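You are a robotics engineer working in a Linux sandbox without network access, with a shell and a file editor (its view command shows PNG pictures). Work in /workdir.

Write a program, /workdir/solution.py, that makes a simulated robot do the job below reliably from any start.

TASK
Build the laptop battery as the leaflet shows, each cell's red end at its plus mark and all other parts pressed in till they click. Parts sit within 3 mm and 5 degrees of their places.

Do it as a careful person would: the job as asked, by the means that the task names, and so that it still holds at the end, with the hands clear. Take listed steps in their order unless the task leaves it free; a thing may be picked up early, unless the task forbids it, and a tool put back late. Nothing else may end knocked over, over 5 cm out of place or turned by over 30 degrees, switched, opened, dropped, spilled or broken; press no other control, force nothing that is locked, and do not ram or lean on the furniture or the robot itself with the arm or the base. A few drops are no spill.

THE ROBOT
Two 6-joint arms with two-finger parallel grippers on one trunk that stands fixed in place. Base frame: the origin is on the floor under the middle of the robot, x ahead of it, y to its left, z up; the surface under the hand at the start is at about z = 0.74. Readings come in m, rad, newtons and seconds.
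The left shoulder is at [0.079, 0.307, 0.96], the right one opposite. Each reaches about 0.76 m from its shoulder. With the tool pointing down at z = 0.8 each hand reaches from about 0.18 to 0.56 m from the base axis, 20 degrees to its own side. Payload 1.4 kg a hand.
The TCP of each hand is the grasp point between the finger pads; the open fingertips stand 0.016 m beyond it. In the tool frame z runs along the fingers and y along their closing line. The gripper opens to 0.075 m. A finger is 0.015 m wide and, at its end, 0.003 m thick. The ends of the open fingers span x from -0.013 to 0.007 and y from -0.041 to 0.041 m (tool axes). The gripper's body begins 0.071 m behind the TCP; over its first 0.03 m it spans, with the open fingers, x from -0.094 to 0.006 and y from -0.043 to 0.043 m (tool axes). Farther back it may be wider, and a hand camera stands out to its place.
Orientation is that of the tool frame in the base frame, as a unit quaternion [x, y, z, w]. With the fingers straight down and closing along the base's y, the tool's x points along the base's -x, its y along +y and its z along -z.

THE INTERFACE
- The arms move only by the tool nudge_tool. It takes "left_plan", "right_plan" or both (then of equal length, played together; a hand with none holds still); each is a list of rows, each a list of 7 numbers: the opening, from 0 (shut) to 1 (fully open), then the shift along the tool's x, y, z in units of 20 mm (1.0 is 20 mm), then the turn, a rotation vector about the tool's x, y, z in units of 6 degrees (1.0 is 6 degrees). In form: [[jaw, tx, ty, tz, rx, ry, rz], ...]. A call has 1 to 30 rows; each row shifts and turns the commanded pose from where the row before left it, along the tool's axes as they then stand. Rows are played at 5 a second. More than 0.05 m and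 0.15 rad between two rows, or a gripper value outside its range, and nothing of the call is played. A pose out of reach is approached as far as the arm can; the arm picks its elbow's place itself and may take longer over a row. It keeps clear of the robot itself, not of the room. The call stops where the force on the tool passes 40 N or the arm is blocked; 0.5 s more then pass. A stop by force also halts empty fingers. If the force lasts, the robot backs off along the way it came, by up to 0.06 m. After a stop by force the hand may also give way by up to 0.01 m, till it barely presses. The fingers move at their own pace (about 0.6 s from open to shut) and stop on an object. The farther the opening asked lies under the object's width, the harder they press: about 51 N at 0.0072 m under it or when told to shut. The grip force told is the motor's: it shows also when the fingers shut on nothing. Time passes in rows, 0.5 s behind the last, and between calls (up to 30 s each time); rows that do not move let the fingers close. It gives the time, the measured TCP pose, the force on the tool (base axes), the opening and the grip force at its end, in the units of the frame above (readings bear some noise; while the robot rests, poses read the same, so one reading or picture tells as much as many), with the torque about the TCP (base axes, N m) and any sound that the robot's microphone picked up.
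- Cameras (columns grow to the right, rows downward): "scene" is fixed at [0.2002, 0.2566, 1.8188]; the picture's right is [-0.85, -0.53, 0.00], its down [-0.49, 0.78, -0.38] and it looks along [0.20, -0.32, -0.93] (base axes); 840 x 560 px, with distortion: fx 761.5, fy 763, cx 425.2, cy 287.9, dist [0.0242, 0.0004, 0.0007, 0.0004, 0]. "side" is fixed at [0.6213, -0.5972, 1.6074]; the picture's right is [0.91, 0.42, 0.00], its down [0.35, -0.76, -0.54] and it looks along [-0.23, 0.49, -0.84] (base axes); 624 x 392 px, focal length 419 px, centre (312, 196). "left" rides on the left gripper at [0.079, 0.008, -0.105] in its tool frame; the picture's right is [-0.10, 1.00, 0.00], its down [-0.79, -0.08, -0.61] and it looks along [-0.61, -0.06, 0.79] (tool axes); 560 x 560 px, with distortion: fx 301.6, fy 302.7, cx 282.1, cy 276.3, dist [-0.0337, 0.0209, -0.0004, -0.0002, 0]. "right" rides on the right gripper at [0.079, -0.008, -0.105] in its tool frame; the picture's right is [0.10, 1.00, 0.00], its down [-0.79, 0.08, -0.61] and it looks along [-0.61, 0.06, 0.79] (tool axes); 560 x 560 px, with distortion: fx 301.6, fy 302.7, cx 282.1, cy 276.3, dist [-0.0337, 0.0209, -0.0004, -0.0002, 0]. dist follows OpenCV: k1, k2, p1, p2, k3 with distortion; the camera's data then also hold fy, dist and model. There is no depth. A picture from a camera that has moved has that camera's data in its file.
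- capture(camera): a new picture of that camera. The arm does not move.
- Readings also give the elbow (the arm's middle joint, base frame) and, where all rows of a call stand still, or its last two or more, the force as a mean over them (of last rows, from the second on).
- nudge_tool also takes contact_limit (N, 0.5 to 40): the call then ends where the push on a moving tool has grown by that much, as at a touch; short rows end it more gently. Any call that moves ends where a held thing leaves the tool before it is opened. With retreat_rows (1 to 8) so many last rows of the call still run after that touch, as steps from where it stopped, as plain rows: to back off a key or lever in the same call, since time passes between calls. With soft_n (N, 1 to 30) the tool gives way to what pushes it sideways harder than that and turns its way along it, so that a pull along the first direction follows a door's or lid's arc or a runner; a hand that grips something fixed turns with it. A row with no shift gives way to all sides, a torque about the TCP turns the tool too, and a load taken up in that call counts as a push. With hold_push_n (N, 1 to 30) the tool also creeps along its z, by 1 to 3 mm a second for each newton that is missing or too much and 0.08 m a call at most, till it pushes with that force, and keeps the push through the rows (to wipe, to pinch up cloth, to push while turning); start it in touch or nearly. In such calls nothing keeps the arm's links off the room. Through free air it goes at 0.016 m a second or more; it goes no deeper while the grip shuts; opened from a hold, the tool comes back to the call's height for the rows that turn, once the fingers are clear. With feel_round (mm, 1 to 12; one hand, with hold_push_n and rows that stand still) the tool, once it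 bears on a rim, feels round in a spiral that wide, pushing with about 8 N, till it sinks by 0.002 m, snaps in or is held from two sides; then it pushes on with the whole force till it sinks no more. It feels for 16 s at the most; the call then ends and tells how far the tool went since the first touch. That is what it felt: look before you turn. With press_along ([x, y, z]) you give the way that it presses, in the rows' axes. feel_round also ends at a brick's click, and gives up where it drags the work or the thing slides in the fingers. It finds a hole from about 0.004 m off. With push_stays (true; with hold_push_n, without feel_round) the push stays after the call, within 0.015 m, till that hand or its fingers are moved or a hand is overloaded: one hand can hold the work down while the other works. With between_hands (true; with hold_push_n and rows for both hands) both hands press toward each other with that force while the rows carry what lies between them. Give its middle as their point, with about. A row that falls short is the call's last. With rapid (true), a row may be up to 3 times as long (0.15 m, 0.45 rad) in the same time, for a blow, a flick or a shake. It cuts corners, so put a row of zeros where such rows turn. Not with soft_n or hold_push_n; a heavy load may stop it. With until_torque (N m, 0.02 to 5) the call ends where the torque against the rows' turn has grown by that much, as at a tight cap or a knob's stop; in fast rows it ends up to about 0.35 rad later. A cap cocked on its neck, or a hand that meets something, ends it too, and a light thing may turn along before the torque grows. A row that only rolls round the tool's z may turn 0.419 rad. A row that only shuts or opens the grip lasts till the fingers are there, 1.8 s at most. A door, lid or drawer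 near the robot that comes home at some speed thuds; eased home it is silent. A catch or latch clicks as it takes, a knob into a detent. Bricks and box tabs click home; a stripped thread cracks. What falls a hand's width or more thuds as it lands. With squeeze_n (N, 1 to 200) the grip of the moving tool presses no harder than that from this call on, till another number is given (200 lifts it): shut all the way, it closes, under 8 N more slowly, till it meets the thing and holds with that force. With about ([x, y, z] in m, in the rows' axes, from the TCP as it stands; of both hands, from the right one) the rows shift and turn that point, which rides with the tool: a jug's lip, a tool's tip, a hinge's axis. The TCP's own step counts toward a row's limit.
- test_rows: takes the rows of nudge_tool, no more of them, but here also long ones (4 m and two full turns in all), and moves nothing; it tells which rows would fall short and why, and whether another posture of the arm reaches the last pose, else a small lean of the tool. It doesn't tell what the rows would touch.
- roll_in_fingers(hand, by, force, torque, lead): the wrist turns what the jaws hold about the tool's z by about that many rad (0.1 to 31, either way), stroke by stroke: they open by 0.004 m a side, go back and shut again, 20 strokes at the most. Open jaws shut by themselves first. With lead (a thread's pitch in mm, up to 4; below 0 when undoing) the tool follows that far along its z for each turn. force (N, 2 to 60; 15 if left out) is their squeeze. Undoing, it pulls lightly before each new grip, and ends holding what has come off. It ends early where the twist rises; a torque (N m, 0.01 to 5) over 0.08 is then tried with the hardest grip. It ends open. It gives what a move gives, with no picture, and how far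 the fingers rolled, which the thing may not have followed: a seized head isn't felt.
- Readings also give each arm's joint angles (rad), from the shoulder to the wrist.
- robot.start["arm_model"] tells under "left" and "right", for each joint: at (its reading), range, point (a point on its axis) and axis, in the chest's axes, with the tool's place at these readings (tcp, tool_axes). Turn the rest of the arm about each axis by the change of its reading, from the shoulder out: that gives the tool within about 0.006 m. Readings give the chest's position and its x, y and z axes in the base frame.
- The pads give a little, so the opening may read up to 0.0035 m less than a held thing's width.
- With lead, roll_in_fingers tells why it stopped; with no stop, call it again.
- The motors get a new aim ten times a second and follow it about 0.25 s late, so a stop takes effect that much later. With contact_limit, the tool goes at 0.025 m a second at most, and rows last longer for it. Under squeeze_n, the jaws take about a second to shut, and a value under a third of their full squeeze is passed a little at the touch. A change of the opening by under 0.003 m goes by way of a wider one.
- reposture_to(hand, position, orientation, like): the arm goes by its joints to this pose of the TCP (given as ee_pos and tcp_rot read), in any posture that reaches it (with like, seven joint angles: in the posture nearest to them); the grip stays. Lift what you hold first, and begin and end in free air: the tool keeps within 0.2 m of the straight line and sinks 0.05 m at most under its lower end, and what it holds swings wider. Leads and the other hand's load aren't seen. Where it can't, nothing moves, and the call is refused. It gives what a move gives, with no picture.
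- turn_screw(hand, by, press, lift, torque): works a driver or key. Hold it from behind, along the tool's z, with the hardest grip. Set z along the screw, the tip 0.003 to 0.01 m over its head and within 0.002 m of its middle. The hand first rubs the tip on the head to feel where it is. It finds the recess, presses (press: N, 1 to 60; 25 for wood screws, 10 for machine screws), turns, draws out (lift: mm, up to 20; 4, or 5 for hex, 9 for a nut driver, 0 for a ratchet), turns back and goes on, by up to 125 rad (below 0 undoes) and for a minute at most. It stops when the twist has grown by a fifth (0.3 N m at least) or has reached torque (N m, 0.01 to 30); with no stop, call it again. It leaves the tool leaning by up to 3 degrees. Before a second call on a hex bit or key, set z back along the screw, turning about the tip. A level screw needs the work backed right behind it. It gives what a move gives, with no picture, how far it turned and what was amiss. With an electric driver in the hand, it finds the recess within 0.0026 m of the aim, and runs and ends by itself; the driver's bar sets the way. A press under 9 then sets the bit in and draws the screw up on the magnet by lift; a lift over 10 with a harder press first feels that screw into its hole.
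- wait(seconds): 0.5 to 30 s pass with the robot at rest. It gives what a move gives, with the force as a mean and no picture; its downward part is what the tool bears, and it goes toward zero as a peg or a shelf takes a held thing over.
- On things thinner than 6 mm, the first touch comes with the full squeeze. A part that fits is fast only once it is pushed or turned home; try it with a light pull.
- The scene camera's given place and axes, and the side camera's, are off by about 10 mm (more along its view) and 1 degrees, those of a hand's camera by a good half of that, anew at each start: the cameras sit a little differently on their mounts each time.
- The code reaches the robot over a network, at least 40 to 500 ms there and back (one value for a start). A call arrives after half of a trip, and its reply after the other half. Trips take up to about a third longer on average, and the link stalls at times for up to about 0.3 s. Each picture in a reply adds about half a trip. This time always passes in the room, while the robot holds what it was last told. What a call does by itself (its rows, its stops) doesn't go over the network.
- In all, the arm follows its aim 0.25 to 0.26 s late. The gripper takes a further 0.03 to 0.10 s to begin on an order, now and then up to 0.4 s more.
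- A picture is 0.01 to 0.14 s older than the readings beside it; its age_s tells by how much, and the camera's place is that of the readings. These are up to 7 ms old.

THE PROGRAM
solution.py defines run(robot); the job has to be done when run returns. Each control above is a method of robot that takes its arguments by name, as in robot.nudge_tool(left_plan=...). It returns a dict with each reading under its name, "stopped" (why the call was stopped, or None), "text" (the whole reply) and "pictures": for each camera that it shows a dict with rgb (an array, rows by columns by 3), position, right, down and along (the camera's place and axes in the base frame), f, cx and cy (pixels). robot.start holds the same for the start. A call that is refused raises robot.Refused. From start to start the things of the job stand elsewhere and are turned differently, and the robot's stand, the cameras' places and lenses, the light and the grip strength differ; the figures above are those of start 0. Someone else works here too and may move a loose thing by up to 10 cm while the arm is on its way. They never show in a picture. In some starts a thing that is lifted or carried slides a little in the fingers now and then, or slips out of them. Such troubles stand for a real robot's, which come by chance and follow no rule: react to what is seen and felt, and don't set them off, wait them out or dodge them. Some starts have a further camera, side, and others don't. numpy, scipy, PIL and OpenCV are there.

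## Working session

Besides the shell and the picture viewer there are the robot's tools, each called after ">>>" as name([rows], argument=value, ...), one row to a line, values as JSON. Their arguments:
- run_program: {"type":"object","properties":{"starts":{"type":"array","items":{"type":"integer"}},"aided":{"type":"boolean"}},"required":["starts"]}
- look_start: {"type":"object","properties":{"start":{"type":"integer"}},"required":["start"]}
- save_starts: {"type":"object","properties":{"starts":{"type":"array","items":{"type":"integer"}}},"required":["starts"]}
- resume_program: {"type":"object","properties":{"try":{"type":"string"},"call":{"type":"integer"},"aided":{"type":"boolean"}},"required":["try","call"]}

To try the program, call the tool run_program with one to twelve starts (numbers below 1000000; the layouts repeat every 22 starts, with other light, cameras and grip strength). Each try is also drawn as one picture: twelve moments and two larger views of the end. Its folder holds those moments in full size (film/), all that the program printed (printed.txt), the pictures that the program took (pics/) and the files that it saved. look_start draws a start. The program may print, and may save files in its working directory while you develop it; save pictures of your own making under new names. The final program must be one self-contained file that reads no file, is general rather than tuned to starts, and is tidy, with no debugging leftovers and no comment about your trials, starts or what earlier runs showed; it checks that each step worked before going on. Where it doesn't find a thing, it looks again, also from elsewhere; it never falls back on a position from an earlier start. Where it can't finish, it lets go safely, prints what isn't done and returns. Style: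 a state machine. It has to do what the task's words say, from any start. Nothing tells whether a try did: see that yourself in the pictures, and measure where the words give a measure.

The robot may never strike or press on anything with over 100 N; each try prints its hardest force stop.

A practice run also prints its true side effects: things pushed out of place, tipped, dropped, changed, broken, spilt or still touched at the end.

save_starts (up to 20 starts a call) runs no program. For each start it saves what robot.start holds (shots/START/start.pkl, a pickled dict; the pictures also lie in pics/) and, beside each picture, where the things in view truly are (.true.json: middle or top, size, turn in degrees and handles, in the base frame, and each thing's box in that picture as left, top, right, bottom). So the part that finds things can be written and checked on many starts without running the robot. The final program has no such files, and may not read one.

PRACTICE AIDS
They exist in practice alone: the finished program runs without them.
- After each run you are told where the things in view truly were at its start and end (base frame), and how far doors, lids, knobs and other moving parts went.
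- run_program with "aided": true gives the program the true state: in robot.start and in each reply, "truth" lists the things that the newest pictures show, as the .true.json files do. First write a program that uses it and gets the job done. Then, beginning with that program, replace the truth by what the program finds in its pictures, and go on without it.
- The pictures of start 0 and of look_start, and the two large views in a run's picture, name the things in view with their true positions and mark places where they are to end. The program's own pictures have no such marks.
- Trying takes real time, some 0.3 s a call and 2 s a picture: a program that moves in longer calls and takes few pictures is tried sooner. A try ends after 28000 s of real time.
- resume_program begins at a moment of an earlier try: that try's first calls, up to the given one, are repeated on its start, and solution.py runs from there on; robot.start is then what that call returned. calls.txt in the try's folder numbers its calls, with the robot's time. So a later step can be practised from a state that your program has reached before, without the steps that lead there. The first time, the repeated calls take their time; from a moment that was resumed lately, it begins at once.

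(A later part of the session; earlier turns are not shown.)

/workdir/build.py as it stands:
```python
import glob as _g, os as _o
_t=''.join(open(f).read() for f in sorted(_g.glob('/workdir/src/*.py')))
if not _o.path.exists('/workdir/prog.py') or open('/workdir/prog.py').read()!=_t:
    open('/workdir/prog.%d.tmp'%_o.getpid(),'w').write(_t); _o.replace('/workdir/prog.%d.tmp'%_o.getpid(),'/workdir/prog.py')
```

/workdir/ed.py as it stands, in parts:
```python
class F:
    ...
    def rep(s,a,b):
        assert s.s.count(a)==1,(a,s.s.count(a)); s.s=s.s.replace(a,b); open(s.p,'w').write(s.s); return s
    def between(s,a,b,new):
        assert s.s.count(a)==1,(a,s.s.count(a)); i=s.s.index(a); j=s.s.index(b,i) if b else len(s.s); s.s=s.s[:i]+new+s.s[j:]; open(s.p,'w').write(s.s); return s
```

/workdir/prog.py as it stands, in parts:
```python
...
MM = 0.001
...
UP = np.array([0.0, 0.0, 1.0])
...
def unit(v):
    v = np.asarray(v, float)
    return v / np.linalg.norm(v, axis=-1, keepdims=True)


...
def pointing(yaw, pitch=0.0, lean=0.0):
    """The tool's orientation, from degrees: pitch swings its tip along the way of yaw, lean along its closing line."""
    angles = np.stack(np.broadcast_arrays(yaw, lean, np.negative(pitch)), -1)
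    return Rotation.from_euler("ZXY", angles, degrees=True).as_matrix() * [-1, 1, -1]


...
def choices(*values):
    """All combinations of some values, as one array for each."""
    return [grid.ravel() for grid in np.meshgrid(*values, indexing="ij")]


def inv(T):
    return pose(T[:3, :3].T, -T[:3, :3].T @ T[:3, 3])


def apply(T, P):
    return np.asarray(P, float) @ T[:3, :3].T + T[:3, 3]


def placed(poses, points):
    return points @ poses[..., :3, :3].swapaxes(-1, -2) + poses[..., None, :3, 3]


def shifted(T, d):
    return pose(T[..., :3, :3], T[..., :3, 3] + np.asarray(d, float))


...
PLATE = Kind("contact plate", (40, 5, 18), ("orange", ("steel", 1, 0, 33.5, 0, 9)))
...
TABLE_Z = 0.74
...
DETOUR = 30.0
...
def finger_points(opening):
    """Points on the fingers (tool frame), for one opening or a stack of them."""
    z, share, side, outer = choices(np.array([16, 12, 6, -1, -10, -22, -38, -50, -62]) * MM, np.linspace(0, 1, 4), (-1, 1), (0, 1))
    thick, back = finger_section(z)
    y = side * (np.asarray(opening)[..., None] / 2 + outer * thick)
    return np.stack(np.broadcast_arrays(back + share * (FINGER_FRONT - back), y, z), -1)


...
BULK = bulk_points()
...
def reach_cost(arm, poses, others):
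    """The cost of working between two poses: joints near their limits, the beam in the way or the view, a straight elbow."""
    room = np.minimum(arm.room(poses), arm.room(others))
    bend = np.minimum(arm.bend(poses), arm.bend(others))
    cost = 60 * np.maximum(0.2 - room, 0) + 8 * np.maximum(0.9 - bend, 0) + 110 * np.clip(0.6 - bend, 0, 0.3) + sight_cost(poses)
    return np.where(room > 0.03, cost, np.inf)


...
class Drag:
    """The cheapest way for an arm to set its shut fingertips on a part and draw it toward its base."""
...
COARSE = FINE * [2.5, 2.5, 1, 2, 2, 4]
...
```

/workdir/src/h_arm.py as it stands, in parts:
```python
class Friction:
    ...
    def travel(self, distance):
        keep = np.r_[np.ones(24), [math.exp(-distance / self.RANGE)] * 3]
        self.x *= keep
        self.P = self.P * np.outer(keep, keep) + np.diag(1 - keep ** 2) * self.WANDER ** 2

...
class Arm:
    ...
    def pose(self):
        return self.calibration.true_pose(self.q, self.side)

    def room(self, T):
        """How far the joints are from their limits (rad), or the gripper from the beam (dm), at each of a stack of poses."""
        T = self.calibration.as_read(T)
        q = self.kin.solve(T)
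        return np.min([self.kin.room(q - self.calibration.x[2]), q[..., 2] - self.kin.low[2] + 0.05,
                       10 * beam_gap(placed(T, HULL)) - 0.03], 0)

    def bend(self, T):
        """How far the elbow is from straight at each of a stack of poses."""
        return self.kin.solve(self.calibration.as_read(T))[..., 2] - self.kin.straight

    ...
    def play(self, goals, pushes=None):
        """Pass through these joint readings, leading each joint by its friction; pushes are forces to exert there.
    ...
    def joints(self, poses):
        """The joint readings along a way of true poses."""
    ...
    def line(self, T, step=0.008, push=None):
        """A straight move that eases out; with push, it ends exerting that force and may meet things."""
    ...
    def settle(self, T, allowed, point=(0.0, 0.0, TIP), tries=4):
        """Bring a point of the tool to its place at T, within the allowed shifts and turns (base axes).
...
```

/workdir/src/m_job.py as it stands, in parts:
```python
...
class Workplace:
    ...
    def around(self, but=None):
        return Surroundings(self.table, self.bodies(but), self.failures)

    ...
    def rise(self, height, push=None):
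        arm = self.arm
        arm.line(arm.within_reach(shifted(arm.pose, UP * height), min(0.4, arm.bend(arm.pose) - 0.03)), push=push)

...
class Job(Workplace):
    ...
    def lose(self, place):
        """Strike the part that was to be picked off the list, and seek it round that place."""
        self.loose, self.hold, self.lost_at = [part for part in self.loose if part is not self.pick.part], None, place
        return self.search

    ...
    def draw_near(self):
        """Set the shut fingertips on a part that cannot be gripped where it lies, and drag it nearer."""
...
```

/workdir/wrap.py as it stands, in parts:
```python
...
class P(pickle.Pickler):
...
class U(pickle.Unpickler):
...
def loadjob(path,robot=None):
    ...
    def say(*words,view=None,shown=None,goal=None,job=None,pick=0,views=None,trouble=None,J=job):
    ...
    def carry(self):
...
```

```bash
cd /workdir && cat src/h_arm.py; cat wrap.py; cat src/e_parts.py
```

```text
class Friction:
    """How far the joints rest from their aims: a Kalman filter.

    For each joint an offset and a friction, both with a part that goes with the load; and a shift of the
    whole aim that wanders with the way commanded."""

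    GUESS = np.array([[0, -1, -1.5, -0.5, 0, 0], [0, -0.1, 0, 0, 0, 0], [3.8, 6, 5.8, 6.3, 4.8, 5], [0, 1.05, 0.5, 0, 0, 0]]) * 1e-3
    PRIOR = np.array([[1, 2, 2, 1.5, 1, 1], [0, 0.3, 0.3, 1, 1, 0], [1, 2, 2, 1.5, 1, 1], [0, 0.3, 0.3, 1, 1, 0]]) * 1e-3
    SCATTER = np.array([1.0, 2.8, 2.0, 1.4, 2.0, 2.2]) * 1e-3
    WANDER, RANGE = 1.3 * MM, 25 * MM

    def __init__(self, calibration):
        self.kin, self.load = calibration.kin, calibration.load
        self.x = np.r_[self.GUESS.ravel(), np.zeros(3)]
        self.P = np.diag(np.r_[self.PRIOR.ravel(), [self.WANDER] * 3] ** 2)

    def slope(self, q, way):
        load = self.load(q)
        return np.hstack([np.diag(f) for f in (np.ones(6), load, way, way * abs(load))]
                         + [-np.linalg.inv(self.kin.jacobian(q))[:, :3]])

    def lead(self, q, way):
        return self.slope(q, way) @ self.x

    def travel(self, distance):
        keep = np.r_[np.ones(24), [math.exp(-distance / self.RANGE)] * 3]
        self.x *= keep
        self.P = self.P * np.outer(keep, keep) + np.diag(1 - keep ** 2) * self.WANDER ** 2

    def learn(self, q, aim, way):
        """Take in where the joints came to rest; way is 0 for those that were not drawn along."""
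        k = way != 0
        H = self.slope(q, way)[k]
        S = H @ self.P @ H.T + np.diag(self.SCATTER[k] ** 2)
        miss = (aim - q)[k] - H @ self.x
        if k.any() and miss @ np.linalg.solve(S, miss) < 30:
            gain = self.P @ H.T @ np.linalg.inv(S)
            self.x += gain @ miss
            self.P -= gain @ S @ gain.T


# ---------------------------------------------------------------- the arms

BEAM_FRONT, BEAM_TOP, BEAM_MARGIN = 0.147, 0.854, 0.019
HULL = MM * np.array([(x, side * y, z) for side in (-1, 1)
                      for x, y, z in ((-91, 59, -66), (3, 50, -66), (-90, 64, -94), (4, 80, -104), (89, 18, -129))])
SIGHT = MM * np.linspace((69, 0, -105), (15, 0, 20), 8)


def beam_gap(P):
    """How much nearer sets of points (the last axis but one) may come to the beam that carries the arms."""
    return np.hypot(np.maximum(P[..., 0] - BEAM_FRONT, 0), np.maximum(P[..., 2] - BEAM_TOP, 0)).min(-1) - BEAM_MARGIN


class Jolt(Exception):
    """A move was stopped by the robot, or could not be made."""


class Ear:
    """Counts the parts that were heard to snap in and to pop loose."""

    def __init__(self):
        self.snaps = self.pops = 0

    def hear(self, reply):
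        heard = reply.get("heard") or ""
        self.snaps, self.pops = self.snaps + heard.count("snap"), self.pops + heard.count("pop")

    @property
    def fast(self):
        return self.snaps - self.pops


class Arm:
    """One arm. Its poses are true poses of the tool; calibration and friction turn them into rows."""

    STIFFNESS = np.array([80.0, 80.0, 80.0, 12.0, 12.0, 12.0])

    def __init__(self, robot, hand, estimate, ear):
        start = robot.start
        self.robot, self.hand, self.ear = robot, hand, ear
        self.kin = Kinematics(start["arm_model"][hand], pose(np.array(start["chest axes"]).T, start["chest position"]))
        self.calibration = Calibration(self.kin, estimate)
        self.friction = Friction(self.calibration)
        self.told_mount = inv(self.kin.tool) @ View(start["pictures"][hand]).told
        self.mount, self.balance = self.told_mount, np.ones(3)
        self.q, self.side, self.way = self.kin.at.copy(), np.zeros(6), np.zeros(6)
        self.command = self.kin.tool.copy()
        self.jaw, self.opening = 1.0, start[hand + "_opening"]
        self.force = np.zeros(3)

    @property
    def pose(self):
        return self.calibration.true_pose(self.q, self.side)

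    def room(self, T):
        """How far the joints are from their limits (rad), or the gripper from the beam (dm), at each of a stack of poses."""
        T = self.calibration.as_read(T)
        q = self.kin.solve(T)
        return np.min([self.kin.room(q - self.calibration.x[2]), q[..., 2] - self.kin.low[2] + 0.05,
                       10 * beam_gap(placed(T, HULL)) - 0.03], 0)

    def bend(self, T):
        """How far the elbow is from straight at each of a stack of poses."""
        return self.kin.solve(self.calibration.as_read(T))[..., 2] - self.kin.straight

    def within_reach(self, T, bend=0.4):
        """T, drawn toward the arm's base as far as it must be to leave the elbow so much bent."""
        inward = unit((self.kin.base - T[:3, 3]) * [1, 1, 0])
        poses = shifted(T, np.arange(0, 0.12, 0.005)[:, None] * inward)
        return poses[np.minimum(np.minimum(self.room(poses), self.bend(poses) + 0.05 - bend), 0.05).argmax()]

    def _take(self, q):
        self.side = np.clip(self.side + (q - self.q) / 0.003, -1, 1)
        self.q = q

    def _read(self, reply):
        """Take in a reply; place, orientation and joint angles together give finer angles than each alone."""
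        q = np.array(reply[self.hand + "_joint angles"])[Kinematics.JOINTS]
        T = self.kin.forward(q)
        turn = Rotation.from_quat(reply[self.hand + "_tcp_rot"]).as_matrix() @ T[:3, :3].T
        weights = 1 / np.array([0.04 * MM] * 3 + [0.0007] * 3)
        J = self.kin.jacobian(q) * weights[:, None]
        miss = np.r_[reply[self.hand + "_ee_pos"] - T[:3, 3], rotvec(turn)] * weights
        self._take(q + np.linalg.solve(J.T @ J + np.eye(6) / 0.0004 ** 2, J.T @ miss))
        self.opening, self.force = reply[self.hand + "_opening"], np.array(reply[self.hand + "_force"])
        self.ear.hear(reply)

    def look(self):
        reply = self.robot.capture(camera=self.hand)
        self.ear.hear(reply)
        view = View(reply["pictures"][self.hand], self.balance)
        self._take(self.kin.inverse(view.told @ inv(self.told_mount)))
        view.T, view.hidden = self.pose @ self.mount, gripper_mask(view, self.mount, self.opening)
        return view

    def _rows_to(self, aim):
        """Rows from the present command to these joint angles; the straighter the elbow, the shorter they are."""
        start, goal, rows = self.command, self.kin.forward(aim), []
        distance, angle = gap(start, goal)
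        elbows = self.kin.solve(start)[2], aim[2]
        bend = max(min(elbows) - self.kin.straight, 0.15)
        count = math.ceil(max(distance / min(0.045, 0.06 * bend), angle / 0.14, abs(elbows[1] - elbows[0]) / (0.16 * bend), 0.5))
        for k in range(count):
            T = blend(start, goal, (k + 1) / count)
            T[:3, 3] = np.round(T[:3, 3], 4)
            step = untwist(inv(self.command) @ T)
            rows.append([self.jaw] + (step[:3] / 0.02).tolist() + (step[3:] / (6 * DEGREE)).tolist())
            self.command = T
        self.friction.travel(distance)
        return rows

    def _send(self, rows, **options):
        """Play rows; false if they were cut short by the arm's reach, or because a thing that was let go stayed behind."""
        for first in range(0, len(rows), 30):
            reply = self.robot.nudge_tool(**{self.hand + "_plan": rows[first:first + 30]}, **options)
            self._read(reply)
            if reply["stopped"] or "out of reach" in reply["text"]:
                self.let_be()
                if not reply["stopped"] or self.jaw > 0 and "left the tool" in reply["stopped"]:
                    return False
                raise Jolt(reply["stopped"])
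        return True

    def let_be(self):
        """Set the command to where the tool is."""
        T = self.kin.forward(self.q)
        T[:3, 3] = np.round(T[:3, 3], 4)
        self._read(self.robot.reposture_to(hand=self.hand, position=T[:3, 3].tolist(),
                                           orientation=Rotation.from_matrix(T[:3, :3]).as_quat().tolist()))
        self.command, self.way = T, np.zeros(6)

    def play(self, goals, pushes=None):
        """Pass through these joint readings, leading each joint by its friction; pushes are forces to exert there.

        False if the arm ends far from the last of them."""
        start, at, rows = self.q, self.q, []
        drawn, turned = np.zeros(6), self.q
        for k, q in enumerate(goals):
            moves = abs(q - at) > 0.0007
            turned = np.where(moves & (np.sign(q - at) != drawn), at, turned)
            drawn, at = np.where(moves, np.sign(q - at), drawn), np.where(moves, q, at)
            self.way = np.where(drawn != 0, drawn, 0.6 * self.way)
            aim = q + self.friction.lead(q, self.way)
            if pushes is not None:
                aim += self.kin.jacobian(q)[:3].T @ pushes[k] / self.STIFFNESS
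            rows += self._rows_to(np.clip(aim, self.kin.low + 0.01, self.kin.high - 0.01))
        if not self._send(rows + [[self.jaw] + [0.0] * 6] * (1 + (abs(goals[-1] - start).max() > 0.15))):
            return False
        distance, angle = gap(self.kin.forward(self.q), self.kin.forward(goals[-1]))
        if distance > 0.02 or angle > 0.08:
            say("  astray", distance * 1e3, angle * 57.3, self.q[2])
            self.let_be()
            return False
        if pushes is None:
            self.friction.learn(self.q, self.kin.inverse(self.command), drawn * ((self.q - turned) * drawn > 0.002))
        return True

    def joints(self, poses):
        """The joint readings along a way of true poses."""
        if self.room(np.array(poses)).min() < -0.04:
            raise Jolt("out of reach")
        q, side, out = self.q, self.side, []
        for T in poses:
            side = np.clip(side + (self.calibration.readings(T, side) - q) / 0.003, -1, 1)
            q = self.calibration.readings(T, side)
            out.append(q)
        return out

    def line(self, T, step=0.008, push=None):
        """A straight move that eases out; with push, it ends exerting that force and may meet things."""
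        for _ in range(2):
            start = self.pose
            distance, angle = gap(start, T)
            count = math.ceil(max(distance / step, angle / 0.08)) + 1
            shares = [min(1.0, (k + 1) / max(count - 0.6, 1)) for k in range(count)]
            pushes = None if push is None else [np.zeros(3)] * (count - 1) + [np.asarray(push, float)]
            if self.play(self.joints([blend(start, T, s) for s in shares]), pushes) or push is not None:
                return
        raise Jolt("the arm does not get to its goal")

    def swing(self, T, step=0.035):
        """A move by the joints that eases in and out."""
        goal = self.joints([T])[0]
        distance, angle = gap(self.pose, T)
        count = math.ceil(max(distance / step, angle / 0.12, abs(goal - self.q).max() / 0.12)) + 2
        speeds = np.minimum(np.minimum(np.arange(1, count + 1) / 2, np.arange(count, 0, -1) ** 2 / 6), 1)
        if not self.play([self.q + s * (goal - self.q) for s in np.cumsum(speeds) / speeds.sum()]):
            self.line(T, 0.015)

    def settle(self, T, allowed, point=(0.0, 0.0, TIP), tries=4):
        """Bring a point of the tool to its place at T, within the allowed shifts and turns (base axes).

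        The wrist alone is finer than the whole arm, so it is used where it will do."""
        for attempt in range(tries + 1):
            now = self.pose
            miss = np.r_[apply(T, point) - apply(now, point), rotvec(T[:3, :3] @ now[:3, :3].T)] / allowed
            if abs(miss).max() < 1 or attempt == tries:
                return abs(miss).max() < 1
            J = carry(pose(None, now[:3, 3] - apply(now, point))) @ self.kin.jacobian(self.q) / allowed[:, None]
            step = np.r_[np.zeros(3), np.linalg.lstsq(J[:, 3:], miss, rcond=None)[0]]
            if abs(miss - J @ step).max() > 0.9:
                step = np.linalg.solve(J, miss)
            self.play([self.q + step])

    def relax(self):
        """Take the strain off the joints, so that the tool stays put when it is freed."""
        self.way = np.zeros(6)
        self.play([self.q], [np.zeros(3)])

    def set_opening(self, opening, squeeze=200):
        self.jaw = float(np.clip(opening / FULL_OPENING, 0, 1))
        for _ in range(2):
            if self._send([[self.jaw] + [0.0] * 6] * 2, squeeze_n=squeeze):
                return
exec(open('/workdir/dev.py').read())
import os,traceback
STOP=eval(open('/workdir/opts.txt').read())
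class Stop(Exception): pass
class P(pickle.Pickler):
    def persistent_id(s,o):
        if isinstance(o,Rec): return 'robot'
        if isinstance(o,Kind): return ('k',ALLK.index(o))
        if isinstance(o,Seat): return ('s',LEAFLET.index(o))
class U(pickle.Unpickler):
    def persistent_load(s,i): return s.robot if i=='robot' else ALLK[i[1]] if i[0]=='k' else LEAFLET[i[1]]
def loadjob(path,robot=None):
    import gzip
    u=U(gzip.open(path,'rb')); u.robot=robot; job=u.load()
    job.bias=getattr(job,'bias',0); job.trim=getattr(job,'trim',0)
    if not hasattr(job,'ear'):
        job.ear=Ear(); job.ear.snaps=sum(x.kind is not CELL for x in job.fitted); job.pops=0; job.table.clutter=job.table.mat&False
        for a in job.arms: a.ear=job.ear; a.kin.straight=a.kin.low[2]-0.12; a.kin.low[2]+=0.07
        for p in job.loose:
            if p.kind is TAB: p.pose=p.pose@pose(rot_z(np.pi/2))
    for p in job.loose+([job.pick.part] if job.pick else []): p.doubtful=getattr(p,'doubtful',False); p.snags=getattr(p,'snags',0)
    if job.pick and not hasattr(job.pick,'blind'): job.pick.blind=False
    job.suspect=getattr(job,'suspect',False); job.hunches=getattr(job,'hunches',[]); job.handled=getattr(job,'handled',False)
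    if job.pick and not hasattr(job.pick,'rest'): job.pick.rest=np.eye(3)
    if job.pick and hasattr(job.pick,'width') and not hasattr(job.pick,'axis'): job.pick.axis=int(abs(job.pick.part.kind.size-job.pick.width).argmin())
    if STOP.get('table'):
        job.table,loose=pickle.load(open(STOP['table'],'rb')); job.loose=[Part(ALLK[k],T) for k,T in loose if ALLK[k] in [x.kind for x in job.seats]]
    return job
def run(robot):
    import gzip
    robot=Rec(robot); log=open('log.txt','w'); t0=time.time(); S=type('S',(),{})(); S.view=None; S.heard=0; os.makedirs('o',exist_ok=True); os.makedirs('j',exist_ok=True)
    state='survey'
    if STOP.get('resume'):
        run_,n=STOP['resume']; f=sorted(glob.glob('/workdir/runs/%s*/j/%04d_*.pkl'%(run_,n)))[0]; job=loadjob(f,robot); state=f.split('/')[-1][5:-4]; robot.n=n
    else: job=Job(robot)
    def fmt(w):
        if isinstance(w,np.ndarray): return '['+' '.join('%.*f'%(1 if abs(w).max()>1.2 else 3,x) for x in w.ravel())+']'
        return '%.3g'%w if isinstance(w,(float,np.floating)) else str(w)
    def say(*words,view=None,shown=None,goal=None,job=None,pick=0,views=None,trouble=None,J=job):
        if isinstance(trouble,ValueError): traceback.print_exc(file=log); print('VALUEERROR')
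        words=list(words); A=J.arm
        if view is not None:
            S.view=view
            if J.table is None: return
            words.append('pic%d'%robot.n)
            if STOP.get('truth') and J.seats:
                k=J.seats[0].kind; c=A.pose[:2,3]
                words+=[(t['centre'],t['yaw'],t['tilt']) for t in robot.last.get('truth',[]) if k.name.split()[-1] in t['name'] and np.linalg.norm(np.array(t['centre'][:2])-c)<0.05]
        if shown is not None:
            im=overlay(S.view,shown+J.bodies(J.pick and J.pick.part),2); cv2.imwrite('o/%04d.jpg'%robot.n,im[100:900,160:960,::-1],[1,85])
        if goal is not None and J.hold is not None: words+=[mmdeg(inv(goal)@J.held_pose()),'F',A.force]
        if job is not None:
            words+=['call',robot.n,'real%.0f cpu%.0f'%(time.time()-t0,time.process_time()),len(J.fitted),J.seats[0].kind.name if J.seats else '']
            if words[1] in ('search_tray','choose','carry','set_down','search','check','press','insert','grip'):
                with gzip.open('j/%04d_%s.pkl'%(robot.n,words[1]),'wb',1) as f: P(f).dump(J)
            if len(J.fitted)>=STOP.get('n',99) or time.time()-t0>STOP.get('time',1e9): raise Stop
        if pick:
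            T=pick.part.pose@pick.grip; z=T[:3,2]; words+=[pick.arm.hand,pick.cost,'DRAG' if isinstance(pick,Drag) else 'direct' if pick.direct else 'STAGED',pick.part.pose[:3,3],'yaw %.0f'%np.degrees(yaw_of(pick.part.pose)),'tilt %.0f'%np.degrees(np.arccos(min(1,-z[2]))),'toolyaw %.0f'%(np.degrees(np.arctan2(T[1,1],T[0,1]))-90),'open %.1f w %.1f'%(pick.opening*1e3,getattr(pick,'width',0)*1e3),'along %.0f'%(apply(pick.grip,[.001,0,.013])[0]*1e3)]
        if views is not None:
            vs=[]
            for v in views:
                import copy; v=copy.copy(v); v.tone=v.tone.astype(np.float16); vs.append(v)
            if STOP.get('views'): pickle.dump(dict(views=vs,jig=J.jig.pose),open('survey.pkl','wb'))
        if robot.sounds: words+=['HEARD']+robot.sounds; robot.sounds=[]
        print(*map(fmt,words),file=log,flush=True)
    prog.say=say
    todo=list(STOP.get('drop',[])); real=Job.carry
    def carry(self):
        name=self.seats[0].kind.name[:4]
        if len(self.fitted) in todo: name=len(self.fitted)
        if name not in todo: return real(self)
        todo.remove(name); A=self.arm
        if STOP.get('over')==2:
            rg=np.random.default_rng(robot.n); seat=self.seats[0]; c=seating_costs(A,seat,self.tray.pose,self.hold[None],self.around())[0]; W=self.tray.pose@seat.ways[c.argmin()]
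            for _ in range(30):
                G=pose(rot_z(rg.normal()*0.35)@W[:3,:3],apply(self.tray.pose,(rg.uniform(-.018,.028),np.clip(seat.pose[1,3]+rg.normal()*0.04,-.1,.1),0.045)))@self.hold
                if A.room(G)>0.05: break
            self.travel(G)
        elif STOP.get('over'): self.travel(shifted(self.tray.pose@self.seats[0].pose@self.hold,UP*0.03))
        else: A.line(shifted(A.pose,-0.015*UP)@pose(rot([0.6,0,0])))
        A.set_opening(0.045); self.rise(0.03); A.set_opening(0); raise Jolt('SABOTAGE')
    Job.carry=carry
    try: job.run(getattr(job,state))
    except Stop: print('dev stop')
    except Exception: traceback.print_exc(file=log); print(traceback.format_exc()[-300:])
    print('fitted',len(job.fitted),'calls',robot.n,'real %.0f'%(time.time()-t0))


# ---------------------------------------------------------------- the kit

def tray_solids():
    """The tray. Origin: between the cell rows on its floor; x toward the channel, plus marks toward -y."""
    solids = [("tray", -22.75, 32.8, -135, 135, -3.65, -0.05),
              ("rim", -22.75, -20.5, -112.1, 112.1, 0, 8.15), ("rim", 30.5, 32.8, -112.1, 112.1, 0, 8.15),
              ("rim", 20.5, 22.6, -109.85, 109.85, 0, 8.15)]
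    for y in (-71, 0, 71):
        solids += [("rim", -1.36, 1.36, y - 32.3, y + 32.3, 0, 8.05)]
        for x in (-11, 11):
            solids += [("plus", x - 6.25, x + 6.25, y - 22.4, y - 18.8, -0.05, 0),
                       ("plus", x - 1.8, x + 1.8, y - 26.85, y - 14.35, -0.05, 0),
                       ("minus", x - 1.8, x + 1.8, y + 15.55, y + 25.65, -0.05, 0)]
    return solids + [("rim", -20.5, 30.5, s * 109.85, s * 112.1, 0, 8.15) for s in (-1, 1)]


def jig_solids():
    """The jig, in the frame of a tray that lies midway between its stops."""
    solids = [("jig", -33.55, 43.55, -145.9, 145.9, -4.0, -3.65),
              ("jig", -29.3, -25.2, -60.8, 60.8, -3.65, 0.6), ("jig", 35.2, 39.3, -60.8, 60.8, -3.65, 0.6)]
    return solids + [("jig", -7.5, 17.5, s * 137.25, s * 141.7, -3.65, 0.6) for s in (-1, 1)]


def block_shape(size, colour, marks=None):
    """A block about its middle, less its rounded edges; marks: colour, count, pitch, length, width on top, height."""
    x, y, z = (np.array(size) - 0.7) / 2
    solids = [(colour, -x, x, -y, y, -z, z)]
    if marks:
        ink, count, pitch, length, width, height = marks
        for at in (np.arange(count) - (count - 1) / 2) * pitch:
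            solids += [(ink, at - length / 2, at + length / 2, -y - 0.2, y + 0.2, -height / 2, height / 2)]
            if width:
                solids += [(ink, at - length / 2, at + length / 2, -width / 2, width / 2, z + 0.1, z + 0.2)]
    return Shape(solids, spacing=1.0)


def cell_shape():
    """A cell about its middle, its red end toward +x."""
    return Shape([("green", -32.2, 23.6, -9, 9, -9, 9), ("red", 23.6, 32.2, -9.1, 9.1, -9.1, 9.1)], round_=True)


def lid_shape():
    """The lid about the middle of its height; its windows lie on the side of +y."""
    top, skirt = 7.25, -4.4
    solids = [("lid", -112.2, 112.2, -27.8, 27.8, skirt, top), ("label", -54.8, 54.8, -20.8, 9.3, top, top + 0.05),
              ("hole", -12.5, 24.7, 17.7, 24.2, top, top + 0.05), ("hole", 40.0, 63.4, 18.7, 23.2, top, top + 0.05)]
    for s in (-1, 1):
        solids += [("lid", s * 112.2, s * 114.3, -9.8, 9.8, -top, -0.3)]
        solids += [("lid", s * 69.4, s * 89.3, u * 27.8, u * 29.8, -top, -0.3) for u in (-1, 1)]
    return Shape(solids, spacing=2.0)


class Kind:
    """A sort of part. Its frame: origin in the middle, x along its length, z up when it is fitted.

    In mm: lift is how far over its underside the fingertips grip it, rim how far over its seat it may catch,
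    drop how far over its seat it is let go, and slack how far the fingers then open. Pale parts resemble the racks."""

    def __init__(self, name, size, shape, lift=9.5, rim=8.15, drop=1.5, slack=6.0, pale=False):
        self.name, self.size, self.directed = name, np.array(size) * MM, isinstance(shape, Shape)
        self.shape = shape if self.directed else block_shape(size, *shape)
        self.lift, self.rim, self.drop, self.slack, self.pale = lift * MM, rim * MM, drop * MM, slack * MM, pale
        self.long = self.size[:2].argmax()
        self.rests = [rot(np.eye(3)[self.long] * turn * DEGREE) for turn in ((0,) if self.directed else (0, 90, -90))]
        self.flip = pose(rot(np.eye(3)[self.long] * math.pi))
        self.square = abs(self.size[2] - self.size[1 - self.long]) < 2.5 * MM


class Seat:
    """A part's place in the tray (mm, degrees), the ways in which it may go in, and what each costs."""

    def __init__(self, kind, x, y, yaw, floor=0.0):
        self.kind, self.pose = kind, pose(rot_z(yaw * DEGREE), np.array([x, y, floor]) * MM + UP * kind.size[2] / 2)
        flip, roll = choices((0, 180)[:2 - kind.directed], (0, -7, 7, -14, 14) if kind is CELL else (0, -3, 3))
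        self.ways = self.pose @ pose(Rotation.from_euler("ZX", np.c_[flip, roll], degrees=True).as_matrix())
        self.costs = abs(roll) * (0.6 if kind is CELL else 5.0)
        self.ways[:, :2, 3] += MM * np.array({LID: (1.2, 0.1), CELL: (0, 1.8)}.get(kind, 0))

    def distance(self, other):
        """The gap between two seats' parts."""
        reach = sum(abs(seat.pose[:2, :3]) @ seat.kind.size / 2 for seat in (self, other))
        return (abs(self.pose - other.pose)[:2, 3] - reach).max()


TRAY, JIG = Shape(tray_solids(), spacing=2.0), Shape(jig_solids(), spacing=2.0)
TRAY_IN_JIG = Shape(tray_solids() + jig_solids(), spacing=2.0)
PLATE = Kind("contact plate", (40, 5, 18), ("orange", ("steel", 1, 0, 33.5, 0, 9)))
BOARD = Kind("protection board", (80, 7, 16), ("board", ("chip", 4, 17.25, 10.8, 4.8, 5.6)))
CONNECTOR = Kind("connector block", (38, 7, 18), ("white", ("gold", 8, 4.4, 1.3, 4.5, 6)), pale=True)
GAUGE = Kind("charge gauge", (26, 7, 17), ("blue", ("lamp", 5, 4.6, 2.2, 4.9, 6)))
SENSOR = Kind("heat sensor", (16, 7, 17), ("yellow", ("chip", 1, 0, 4.8, 4.8, 5.6)))
CELL = Kind("cell", (65, 18, 18), cell_shape(), lift=3, rim=18, drop=21.5)
LID = Kind("lid", (224.4, 55.6, 14.5), lid_shape(), lift=3, rim=9, drop=11, slack=12)
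TAB = Kind("locking tab", (14, 30, 16), ("red",), rim=4.5, drop=0)
PAD = Kind("grey pad", (20, 11.2, 8), ("grey",), lift=4, rim=3.5, drop=0, pale=True)

LEAFLET = ([Seat(PLATE, 0, y, 0) for y in (-106.5, -35.5, 35.5, 106.5)]
           + [Seat(kind, 26.5, y, 90) for kind, y in ((BOARD, 63.7), (CONNECTOR, -5.95), (GAUGE, -51.6), (SENSOR, -89.4))]
           + [Seat(CELL, x, y, -90) for y in (-71, 0, 71) for x in (11, -11)]
           + [Seat(LID, 5, 0, -90, floor=6.7)]
           + [Seat(TAB, 5, y, 90) for y in (-125, 125)]
           + [Seat(PAD, -0.75, y, 90, floor=22.3) for y in (-91.2, 91.2)])
```

```bash
cd /workdir; cat t56.py; cat ev.py; cat lg.py
```

```text
exec(open('wrap.py').read())
J=loadjob(sorted(glob.glob('runs/045_start73/j/0198_choose*'))[0]); part=[p for p in J.loose if p.kind is PLATE][0]; arm=J.arms[1]; A=J.around(part)
way=unit((arm.kin.base-part.pose[:3,3])*[1,1,0]); print(arm.kin.low,arm.kin.high)
turn,pitch,lean,op=choices(range(0,360,15),range(-60,61,6),range(-66,67,3),(0,0.02,0.04))
R=pointing(np.angle(complex(*way[:2]),deg=True)+turn,pitch,lean); ok=R[:,2,2]<-0.3; R,op=R[ok],op[ok]
pts=placed(pose(R),finger_points(op)); tip=pts[np.arange(len(R)),pts[...,2].argmin(1)]
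for beyond in (0,0.016):
    poses=pose(R,part.pose[:3,3]-way*beyond-tip); low=placed(poses,BULK)[...,2].min(1)-TABLE_Z; k=np.nonzero(low>0.003)[0]
    bend=arm.bend(poses[k]); room=arm.room(poses[k])
    for o in (0,0.02,0.04):
      for i in np.argsort(-np.where((room>0.03)&(op[k]==o),bend,-9))[:2]:
        T=poses[k[i]]; print(beyond,o,'bend %.2f room %.2f low %.1f tilt %.0f'%(bend[i],room[i],low[k[i]]*1e3,np.degrees(np.arccos(-T[2,2]))),'z',np.round(T[:3,2],2),'x',np.round(T[:3,0],2))
"ev.py runprefix...: irregular events per part"
import sys,glob,re
for pre in sys.argv[1:]:
  for d in sorted(glob.glob('/workdir/runs/%s*/'%pre)):
    out=[]; cur=None; n=None; call=0
    try: L=open(d+'log.txt').read().split('\n')
    except: continue
    for l in L:
        m=re.match(r'STATE (\w+) call (\d+) real\d+ cpu\d+ (\d+) ?(.*?)( HEARD.*)?$',l)
        if m:
            call=int(m[2])
            if m[3]!=n: n=m[3]; cur=[n+':'+(m[4].split() or [''])[-1][:5]+'@%d'%call]; out.append(cur); seen={}
            s=m[1]; seen[s]=seen.get(s,0)+1
            if s in('search','set_down','mend','take_back','recover','abandon','examine'): cur.append(s[:5].upper()+'@%d'%call)
            elif s=='insert' and seen[s]>1: cur.append('ins')
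            elif s=='approach' and prev=='choose' and prev2=='approach': cur.append('moved')
            prev2=globals().get('prev'); prev=s
        elif cur is not None:
            w=l.split()
            if not w: continue
            if w[0]=='pick' and 'STAGED' in l: cur.append('stg%.0f'%float(w[2]))
            elif w[0]=='pick' and len(w)>2 and float(w[2])>40: cur.append('cost%.0f'%float(w[2]))
            elif w[0]=='astray': cur.append('astray%.0f'%float(w[1]))
            elif w[0]=='rub': cur.append('r')
            elif w[0]=='again': cur.append('a')
            elif w[0]=='tapped' and cur[0].split(':')[1].startswith('cell'): cur.append('t')
            elif w[0]=='pinched': cur.append('p')
            elif w[0]=='gripped' and float(w[1])<0.002: cur.append('EMPTY')
            elif w[0]=='JOLT': cur.append(l.strip()[5:60])
            elif w[0]=='hold':
                x=float(l.split('[')[1].split()[0])
                if abs(x)>1.6 or float(w[1])<0.3: cur.append('h%.1f/%.1f'%(x,float(w[1])))
            elif w[0]=='Traceback': cur.append('TRACEBACK')
        if cur is not None and 'pop' in l: cur.append('POP')
    print(d.split('/')[-2],'|',' | '.join(re.sub(r'(r )+r',lambda m:'r%d'%m[0].count('r'),' '.join(c)) for c in out if len(c)>1 and c[1:]!=['p'])[:1500])
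"compact log viewer: lg.py run from to [skip regex]"
import sys,glob,re
run=sys.argv[1]; a,b=int(sys.argv[2]),int(sys.argv[3]); skip=sys.argv[4] if len(sys.argv)>4 else 'look|found'
call=0; out=[]
for l in open(glob.glob('/workdir/runs/%s*/log.txt'%run)[0]):
    l=l.rstrip(); m=re.match(r'STATE (\w+) call (\d+) real\d+ cpu\d+ (\d+)(.*?)( HEARD.*)?$',l)
    if m: call=int(m[2]); l='\n%s@%d%s'%(m[1].upper(),call,(' #%s%s'%(m[3],m[4]) if m[1]=='choose' else '')+(m[5] or ''))
    elif re.match(r'  (%s)'%skip,l): l=l[l.index(' HEARD'):] if 'HEARD' in l else ''
    else:
        l=re.sub(r'-?\d+\.\d+',lambda x:x[0] if 'pick' in l or 'look' in l or 'found' in l or (x.start()<14 and '[' not in l[:x.start()]) else ('%.1f'%float(x[0])).replace('-0.0','0').replace('.0',''),l); l=' |'+l[1:]
    if a<=call<=b: out.append(l)
print(''.join(out))
```

```bash
cd /workdir && ls runs | tail -30; cat runs/047*/log.txt | cut -c1-220 | head -60
```

```text
042_start2
042_start3
042_start4
042_start5
042_start6
042_start7
043_start30
043_start31
044_start54
044_start55
044_start56
044_start57
044_start58
044_start59
044_start60
044_start61
044_start62
044_start63
045_start66
045_start67
045_start68
045_start71
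045_start73
045_start76
045_start77
045_start79
045_start80
045_start81
046_start71
047_start73
STATE choose call 198 real0 cpu1 3 contact plate
  pick right 163 DRAG [0.754 -0.351 0.742] yaw 106 tilt 56 toolyaw -94 open 40.0 w 0.0 along -4
STATE approach call 198 real1 cpu2 3 contact plate
  look [0.428 -0.101 0.145] pic200
  locate 0.85 [0.046 -1.164 -1.054 0.253 -0.467 0.354]
  share 0.977
STATE draw_near call 200 real3 cpu2 3 contact plate
  dragged [-73.8 5.1 -7.9] [3.0 -0.2 -0.4]
STATE choose call 206 real11 cpu2 3 contact plate
  pick right 122 STAGED [0.683 -0.346 0.742] yaw 105 tilt 42 toolyaw 15 open 52.0 w 40.0 along 0
STATE approach call 206 real11 cpu3 3 contact plate
  look [0.430 -0.102 0.146] pic209
  locate 0.00336 [-5.7 0.8 4.3 0.1 -14.6 0.5]
STATE search call 209 real15 cpu4 3 contact plate
  look [0.430 -0.102 0.146] pic211
  look [0.371 -0.287 0.102] pic213
  found contact plate [0.857 0.752 -0.351 0.000] [0.857 0.752 -0.351 0.000] [0.252 0.747 -0.352 1.000]
STATE choose call 213 real23 cpu8 3 contact plate
  pick right 160 DRAG [0.752 -0.351 0.742] yaw 105 tilt 54 toolyaw -94 open 40.0 w 0.0 along -5
STATE approach call 213 real24 cpu8 3 contact plate
  look [0.371 -0.287 0.102] pic215
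  locate 0.825 [0.5 1.2 -0.1 1.8 -0.5 -0.7]
  share 0.94
STATE draw_near call 215 real28 cpu9 3 contact plate
  dragged [-73.1 6.9 -7.9] [3.5 -0.8 -0.1]
STATE choose call 222 real36 cpu9 3 contact plate
  pick right 74.8 STAGED [0.683 -0.345 0.742] yaw 105 tilt 48 toolyaw 10 open 54.3 w 40.0 along -0
STATE approach call 222 real37 cpu9 3 contact plate
  look [0.373 -0.288 0.103] pic225
  locate 0.00151 [-4.7 -0.8 -2.8 0.1 15.0 -0.5]
STATE search call 225 real40 cpu10 3 contact plate
  look [0.373 -0.288 0.103] pic227
  look [0.329 -0.463 0.073] pic229
  found contact plate [0.848 0.753 -0.351 0.000] [0.848 0.753 -0.351 0.000] [0.425 0.748 -0.338 0.000]
STATE choose call 229 real48 cpu14 3 contact plate
  pick right 161 DRAG [0.753 -0.351 0.742] yaw 106 tilt 54 toolyaw -94 open 40.0 w 0.0 along -5
STATE approach call 229 real49 cpu15 3 contact plate
  look [0.329 -0.463 0.073] pic231
  locate 0.848 [0.258 1.150 -0.276 1.087 -0.399 -0.766]
  share 0.959
STATE draw_near call 231 real53 cpu15 3 contact plate
  dragged [-72.9 6.3 -8.0] [3.1 -0.3 0.2]
STATE choose call 238 real62 cpu15 3 contact plate
  pick right 86.7 STAGED [0.683 -0.345 0.742] yaw 105 tilt 48 toolyaw 10 open 54.3 w 40.0 along 0
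STATE approach call 238 real63 cpu16 3 contact plate
  look [0.329 -0.463 0.073] pic241
  locate 0.00207 [3.1 -0.3 -5.4 0.1 14.5 -0.4]
STATE search call 241 real67 cpu16 3 contact plate
  look [0.329 -0.463 0.073] pic243
  look [0.318 -0.551 0.074] pic245
  found contact plate [0.870 0.752 -0.351 0.000] [0.870 0.752 -0.351 0.000] [0.259 0.747 -0.352 1.000]
STATE choose call 245 real75 cpu20 3 contact plate
  pick right 160 DRAG [0.752 -0.351 0.742] yaw 106 tilt 54 toolyaw -94 open 40.0 w 0.0 along -5
STATE approach call 245 real76 cpu21 3 contact plate
  look [0.318 -0.551 0.074] pic247
  locate 0.817 [0.253 -0.883 0.852 1.123 0.223 0.880]
  share 0.955
STATE draw_near call 247 real80 cpu21 3 contact plate
  dragged [-72.5 5.7 -8.0] [3.0 -0.3 0.3]
STATE choose call 253 real88 cpu22 3 contact plate
```

```bash
cd /workdir && cp -r src src_c13 && cat > e13.py <<'EOF'
from ed import F
F('k_plan').between('class Drag:','def free_spot','''class Rake:
    """The cheapest way for an arm to set a fingertip on the table behind a part and rake it toward its base."""

    opening, blind = 0.04, True

    def __init__(self, arm, part, around):
        inward = unit((arm.kin.base - part.pose[:3, 3]) * [1, 1, 0])
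        self.arm, self.part, self.way = arm, part, 0.08 * inward
        turn, pitch, lean = choices(range(0, 360, 90), range(-48, 49, 8), range(-63, 64, 7))
        R = pointing(np.angle(complex(*inward[:2]), deg=True) + turn, pitch, lean)
        points = finger_points(self.opening)
        ends = placed(pose(R), points.reshape(9, 4, 2, 2, 3)[0].mean(0).reshape(-1, 3))
        tips = ends[np.arange(len(R)), ends[..., 2].argmin(1)]
        tips[:, 2] = placed(pose(R), points)[..., 2].min(1)
        behind = (part.kind.size / 2 / np.maximum(abs(inward @ part.pose[:3, :3]), 1e-3)).min() + 8 * MM
        poses = pose(R, np.r_[(part.pose[:3, 3] - behind * inward)[:2], TABLE_Z] - tips)
        cost = 3 * DETOUR + 20 * (1 + R[:, 2, 2]) + reach_cost(arm, poses, shifted(poses, self.way))
        cost += np.max([around.cost(shifted(poses, share * self.way), points, 0.015) for share in (0, 0.5, 1)], 0)
        self.cost, self.grip = cost.min(), inv(part.pose) @ poses[cost.argmin()]


''')
f=F('m_job')
f.between('    def draw_near(self):','    def carry(self):','''    def draw_near(self):
        """Rake a part nearer that cannot be gripped where it lies."""
        arm, rake = self.arm, self.pick
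        T, place = rake.part.pose @ rake.grip, rake.part.pose[:3, 3]
        self.travel(shifted(T, UP * 0.03))
        arm.line(shifted(T, UP * 0.012))
        arm.settle(shifted(T, UP * 0.01), COARSE, tries=2)
        arm.line(shifted(T, -UP * 2 * MM), 0.003, push=-UP)
        say("  landed", (arm.pose - T)[:3, 3] * 1e3, arm.force)
        way = [shifted(T, share * rake.way - UP * 2 * MM) for share in np.linspace(0, 1, 20)]
        arm.play(arm.joints(way), [-1.5 * UP] * len(way))
        say("  raked", (arm.pose - T)[:3, 3] * 1e3, arm.force)
        arm.line(shifted(arm.pose, UP * 0.01 - 0.1 * rake.way), 0.004)
        self.rise(0.03)
        self.tries += 2
        return self.lose(place + 0.7 * rake.way)

''')
f=F('m_job')
f.rep('isinstance(pick, Drag)','isinstance(pick, Rake)')
f.rep('''            if part.kind is seat.kind and not part.doubtful and not part.askew and part.snags < 4 and (flat or not self.pick):
                drag = min((Drag(arm, part, self.around(part)) for arm in self.arms), key=lambda drag: drag.cost)
                self.pick, bound = (drag, drag.cost) if drag.cost < bound else (self.pick, bound)''','''            if part.kind is seat.kind and not part.doubtful and not part.askew and (flat or not self.pick):
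                rake = min((Rake(arm, part, self.around(part)) for arm in self.arms), key=lambda rake: rake.cost)
                self.pick, bound = (rake, rake.cost) if rake.cost < bound else (self.pick, bound)''')
EOF
cat ed.py; python e13.py && sed -i 's/isinstance(pick,Drag)/isinstance(pick,Rake)/' wrap.py && python build.py && cat > t57.py <<'EOF'
exec(open('wrap.py').read())
J=loadjob(sorted(glob.glob('runs/045_start73/j/0198_choose*'))[0]); part=[p for p in J.loose if p.kind is PLATE][0]; arm=J.arms[1]
r=Rake(arm,part,J.around(part)); T=part.pose@r.grip
print(r.cost,np.round(T,3),arm.bend(T),arm.room(T),part.pose[:3,3]); P=apply(T,finger_points(0.04)); print(P[np.argsort(P[:,2])[:5]], TABLE_Z, apply(T,BULK)[:,2].min())
EOF
OMP_NUM_THREADS=1 python t57.py
```

```text
class F:
    def __init__(s,name): s.p='/workdir/src/%s.py'%name; s.s=open(s.p).read()
    def rep(s,a,b):
        assert s.s.count(a)==1,(a,s.s.count(a)); s.s=s.s.replace(a,b); open(s.p,'w').write(s.s); return s
    def between(s,a,b,new):
        assert s.s.count(a)==1,(a,s.s.count(a)); i=s.s.index(a); j=s.s.index(b,i) if b else len(s.s); s.s=s.s[:i]+new+s.s[j:]; open(s.p,'w').write(s.s); return s
232.75917038339577 [[ 0.175 -0.453  0.874  0.768]
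 [-0.977  0.033  0.213 -0.354]
 [-0.125 -0.891 -0.436  0.768]
 [ 0.     0.     0.     1.   ]] 0.46197250461983197 0.2706763992380052 [ 0.7542 -0.3506  0.7425]
[[ 0.7727 -0.3572  0.74  ]
 [ 0.772  -0.3536  0.7405]
 [ 0.7714 -0.3501  0.7409]
 [ 0.7689 -0.358   0.7411]
 [ 0.7708 -0.3465  0.7414]] 0.74 0.739630919063692
```

```bash
cd /workdir && cat > t58.py <<'EOF'
exec(open('wrap.py').read())
J=loadjob(sorted(glob.glob('runs/045_start73/j/0198_choose*'))[0]); part=[p for p in J.loose if p.kind is PLATE][0]; arm=J.arms[1]; A=J.around(part)
inward=unit((arm.kin.base-part.pose[:3,3])*[1,1,0]); way=0.08*inward
for op in (0.02,0.04,0.06,0.075):
    turn,pitch,lean=choices(range(0,360,90),range(-48,49,6),range(-72,73,3))
    R=pointing(np.angle(complex(*inward[:2]),deg=True)+turn,pitch,lean)
    points=finger_points(op)
    ends = placed(pose(R), points.reshape(9, 4, 2, 2, 3)[0].mean(0).reshape(-1, 3))
    tips = ends[np.arange(len(R)), ends[..., 2].argmin(1)]
    tips[:, 2] = placed(pose(R), points)[..., 2].min(1)
    poses = pose(R, np.r_[(part.pose[:3, 3] - 0.017 * inward)[:2], TABLE_Z] - tips)
    rc=reach_cost(arm,poses,shifted(poses,way)); ac=np.max([A.cost(shifted(poses, share * way), points, 0.015) for share in (0, 0.5, 1)], 0)
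    c=rc+ac+20*(1+R[:,2,2])
    for i in np.argsort(c)[:3]: print(op,turn[i],pitch[i],lean[i],'c %.0f reach %.0f around %.0f bend %.2f low %.1f'%(c[i],rc[i],ac[i],arm.bend(poses[i]),(apply(poses[i],BULK)[:,2].min()-TABLE_Z)*1e3))
EOF
OMP_NUM_THREADS=1 python t58.py
```

```text
0.02 270 12 -57 c 112 reach 43 around 60 bend 0.30 low 5.4
0.02 270 18 -57 c 113 reach 43 around 60 bend 0.30 low 3.8
0.02 270 6 -57 c 120 reach 48 around 62 bend 0.22 low 6.4
0.04 270 18 -60 c 98 reach 33 around 55 bend 0.36 low 5.6
0.04 270 12 -60 c 100 reach 33 around 57 bend 0.36 low 7.2
0.04 90 12 60 c 101 reach 34 around 56 bend 0.35 low 7.2
0.06 270 18 -63 c 85 reach 25 around 49 bend 0.41 low 8.0
0.06 270 12 -66 c 86 reach 14 around 61 bend 0.51 low 3.0
0.06 270 12 -63 c 87 reach 25 around 51 bend 0.41 low 9.4
0.075 270 18 -66 c 74 reach 17 around 45 bend 0.47 low 8.6
0.075 270 12 -69 c 77 reach 8 around 56 bend 0.55 low 3.5
0.075 270 12 -66 c 78 reach 17 around 49 bend 0.47 low 9.8
```

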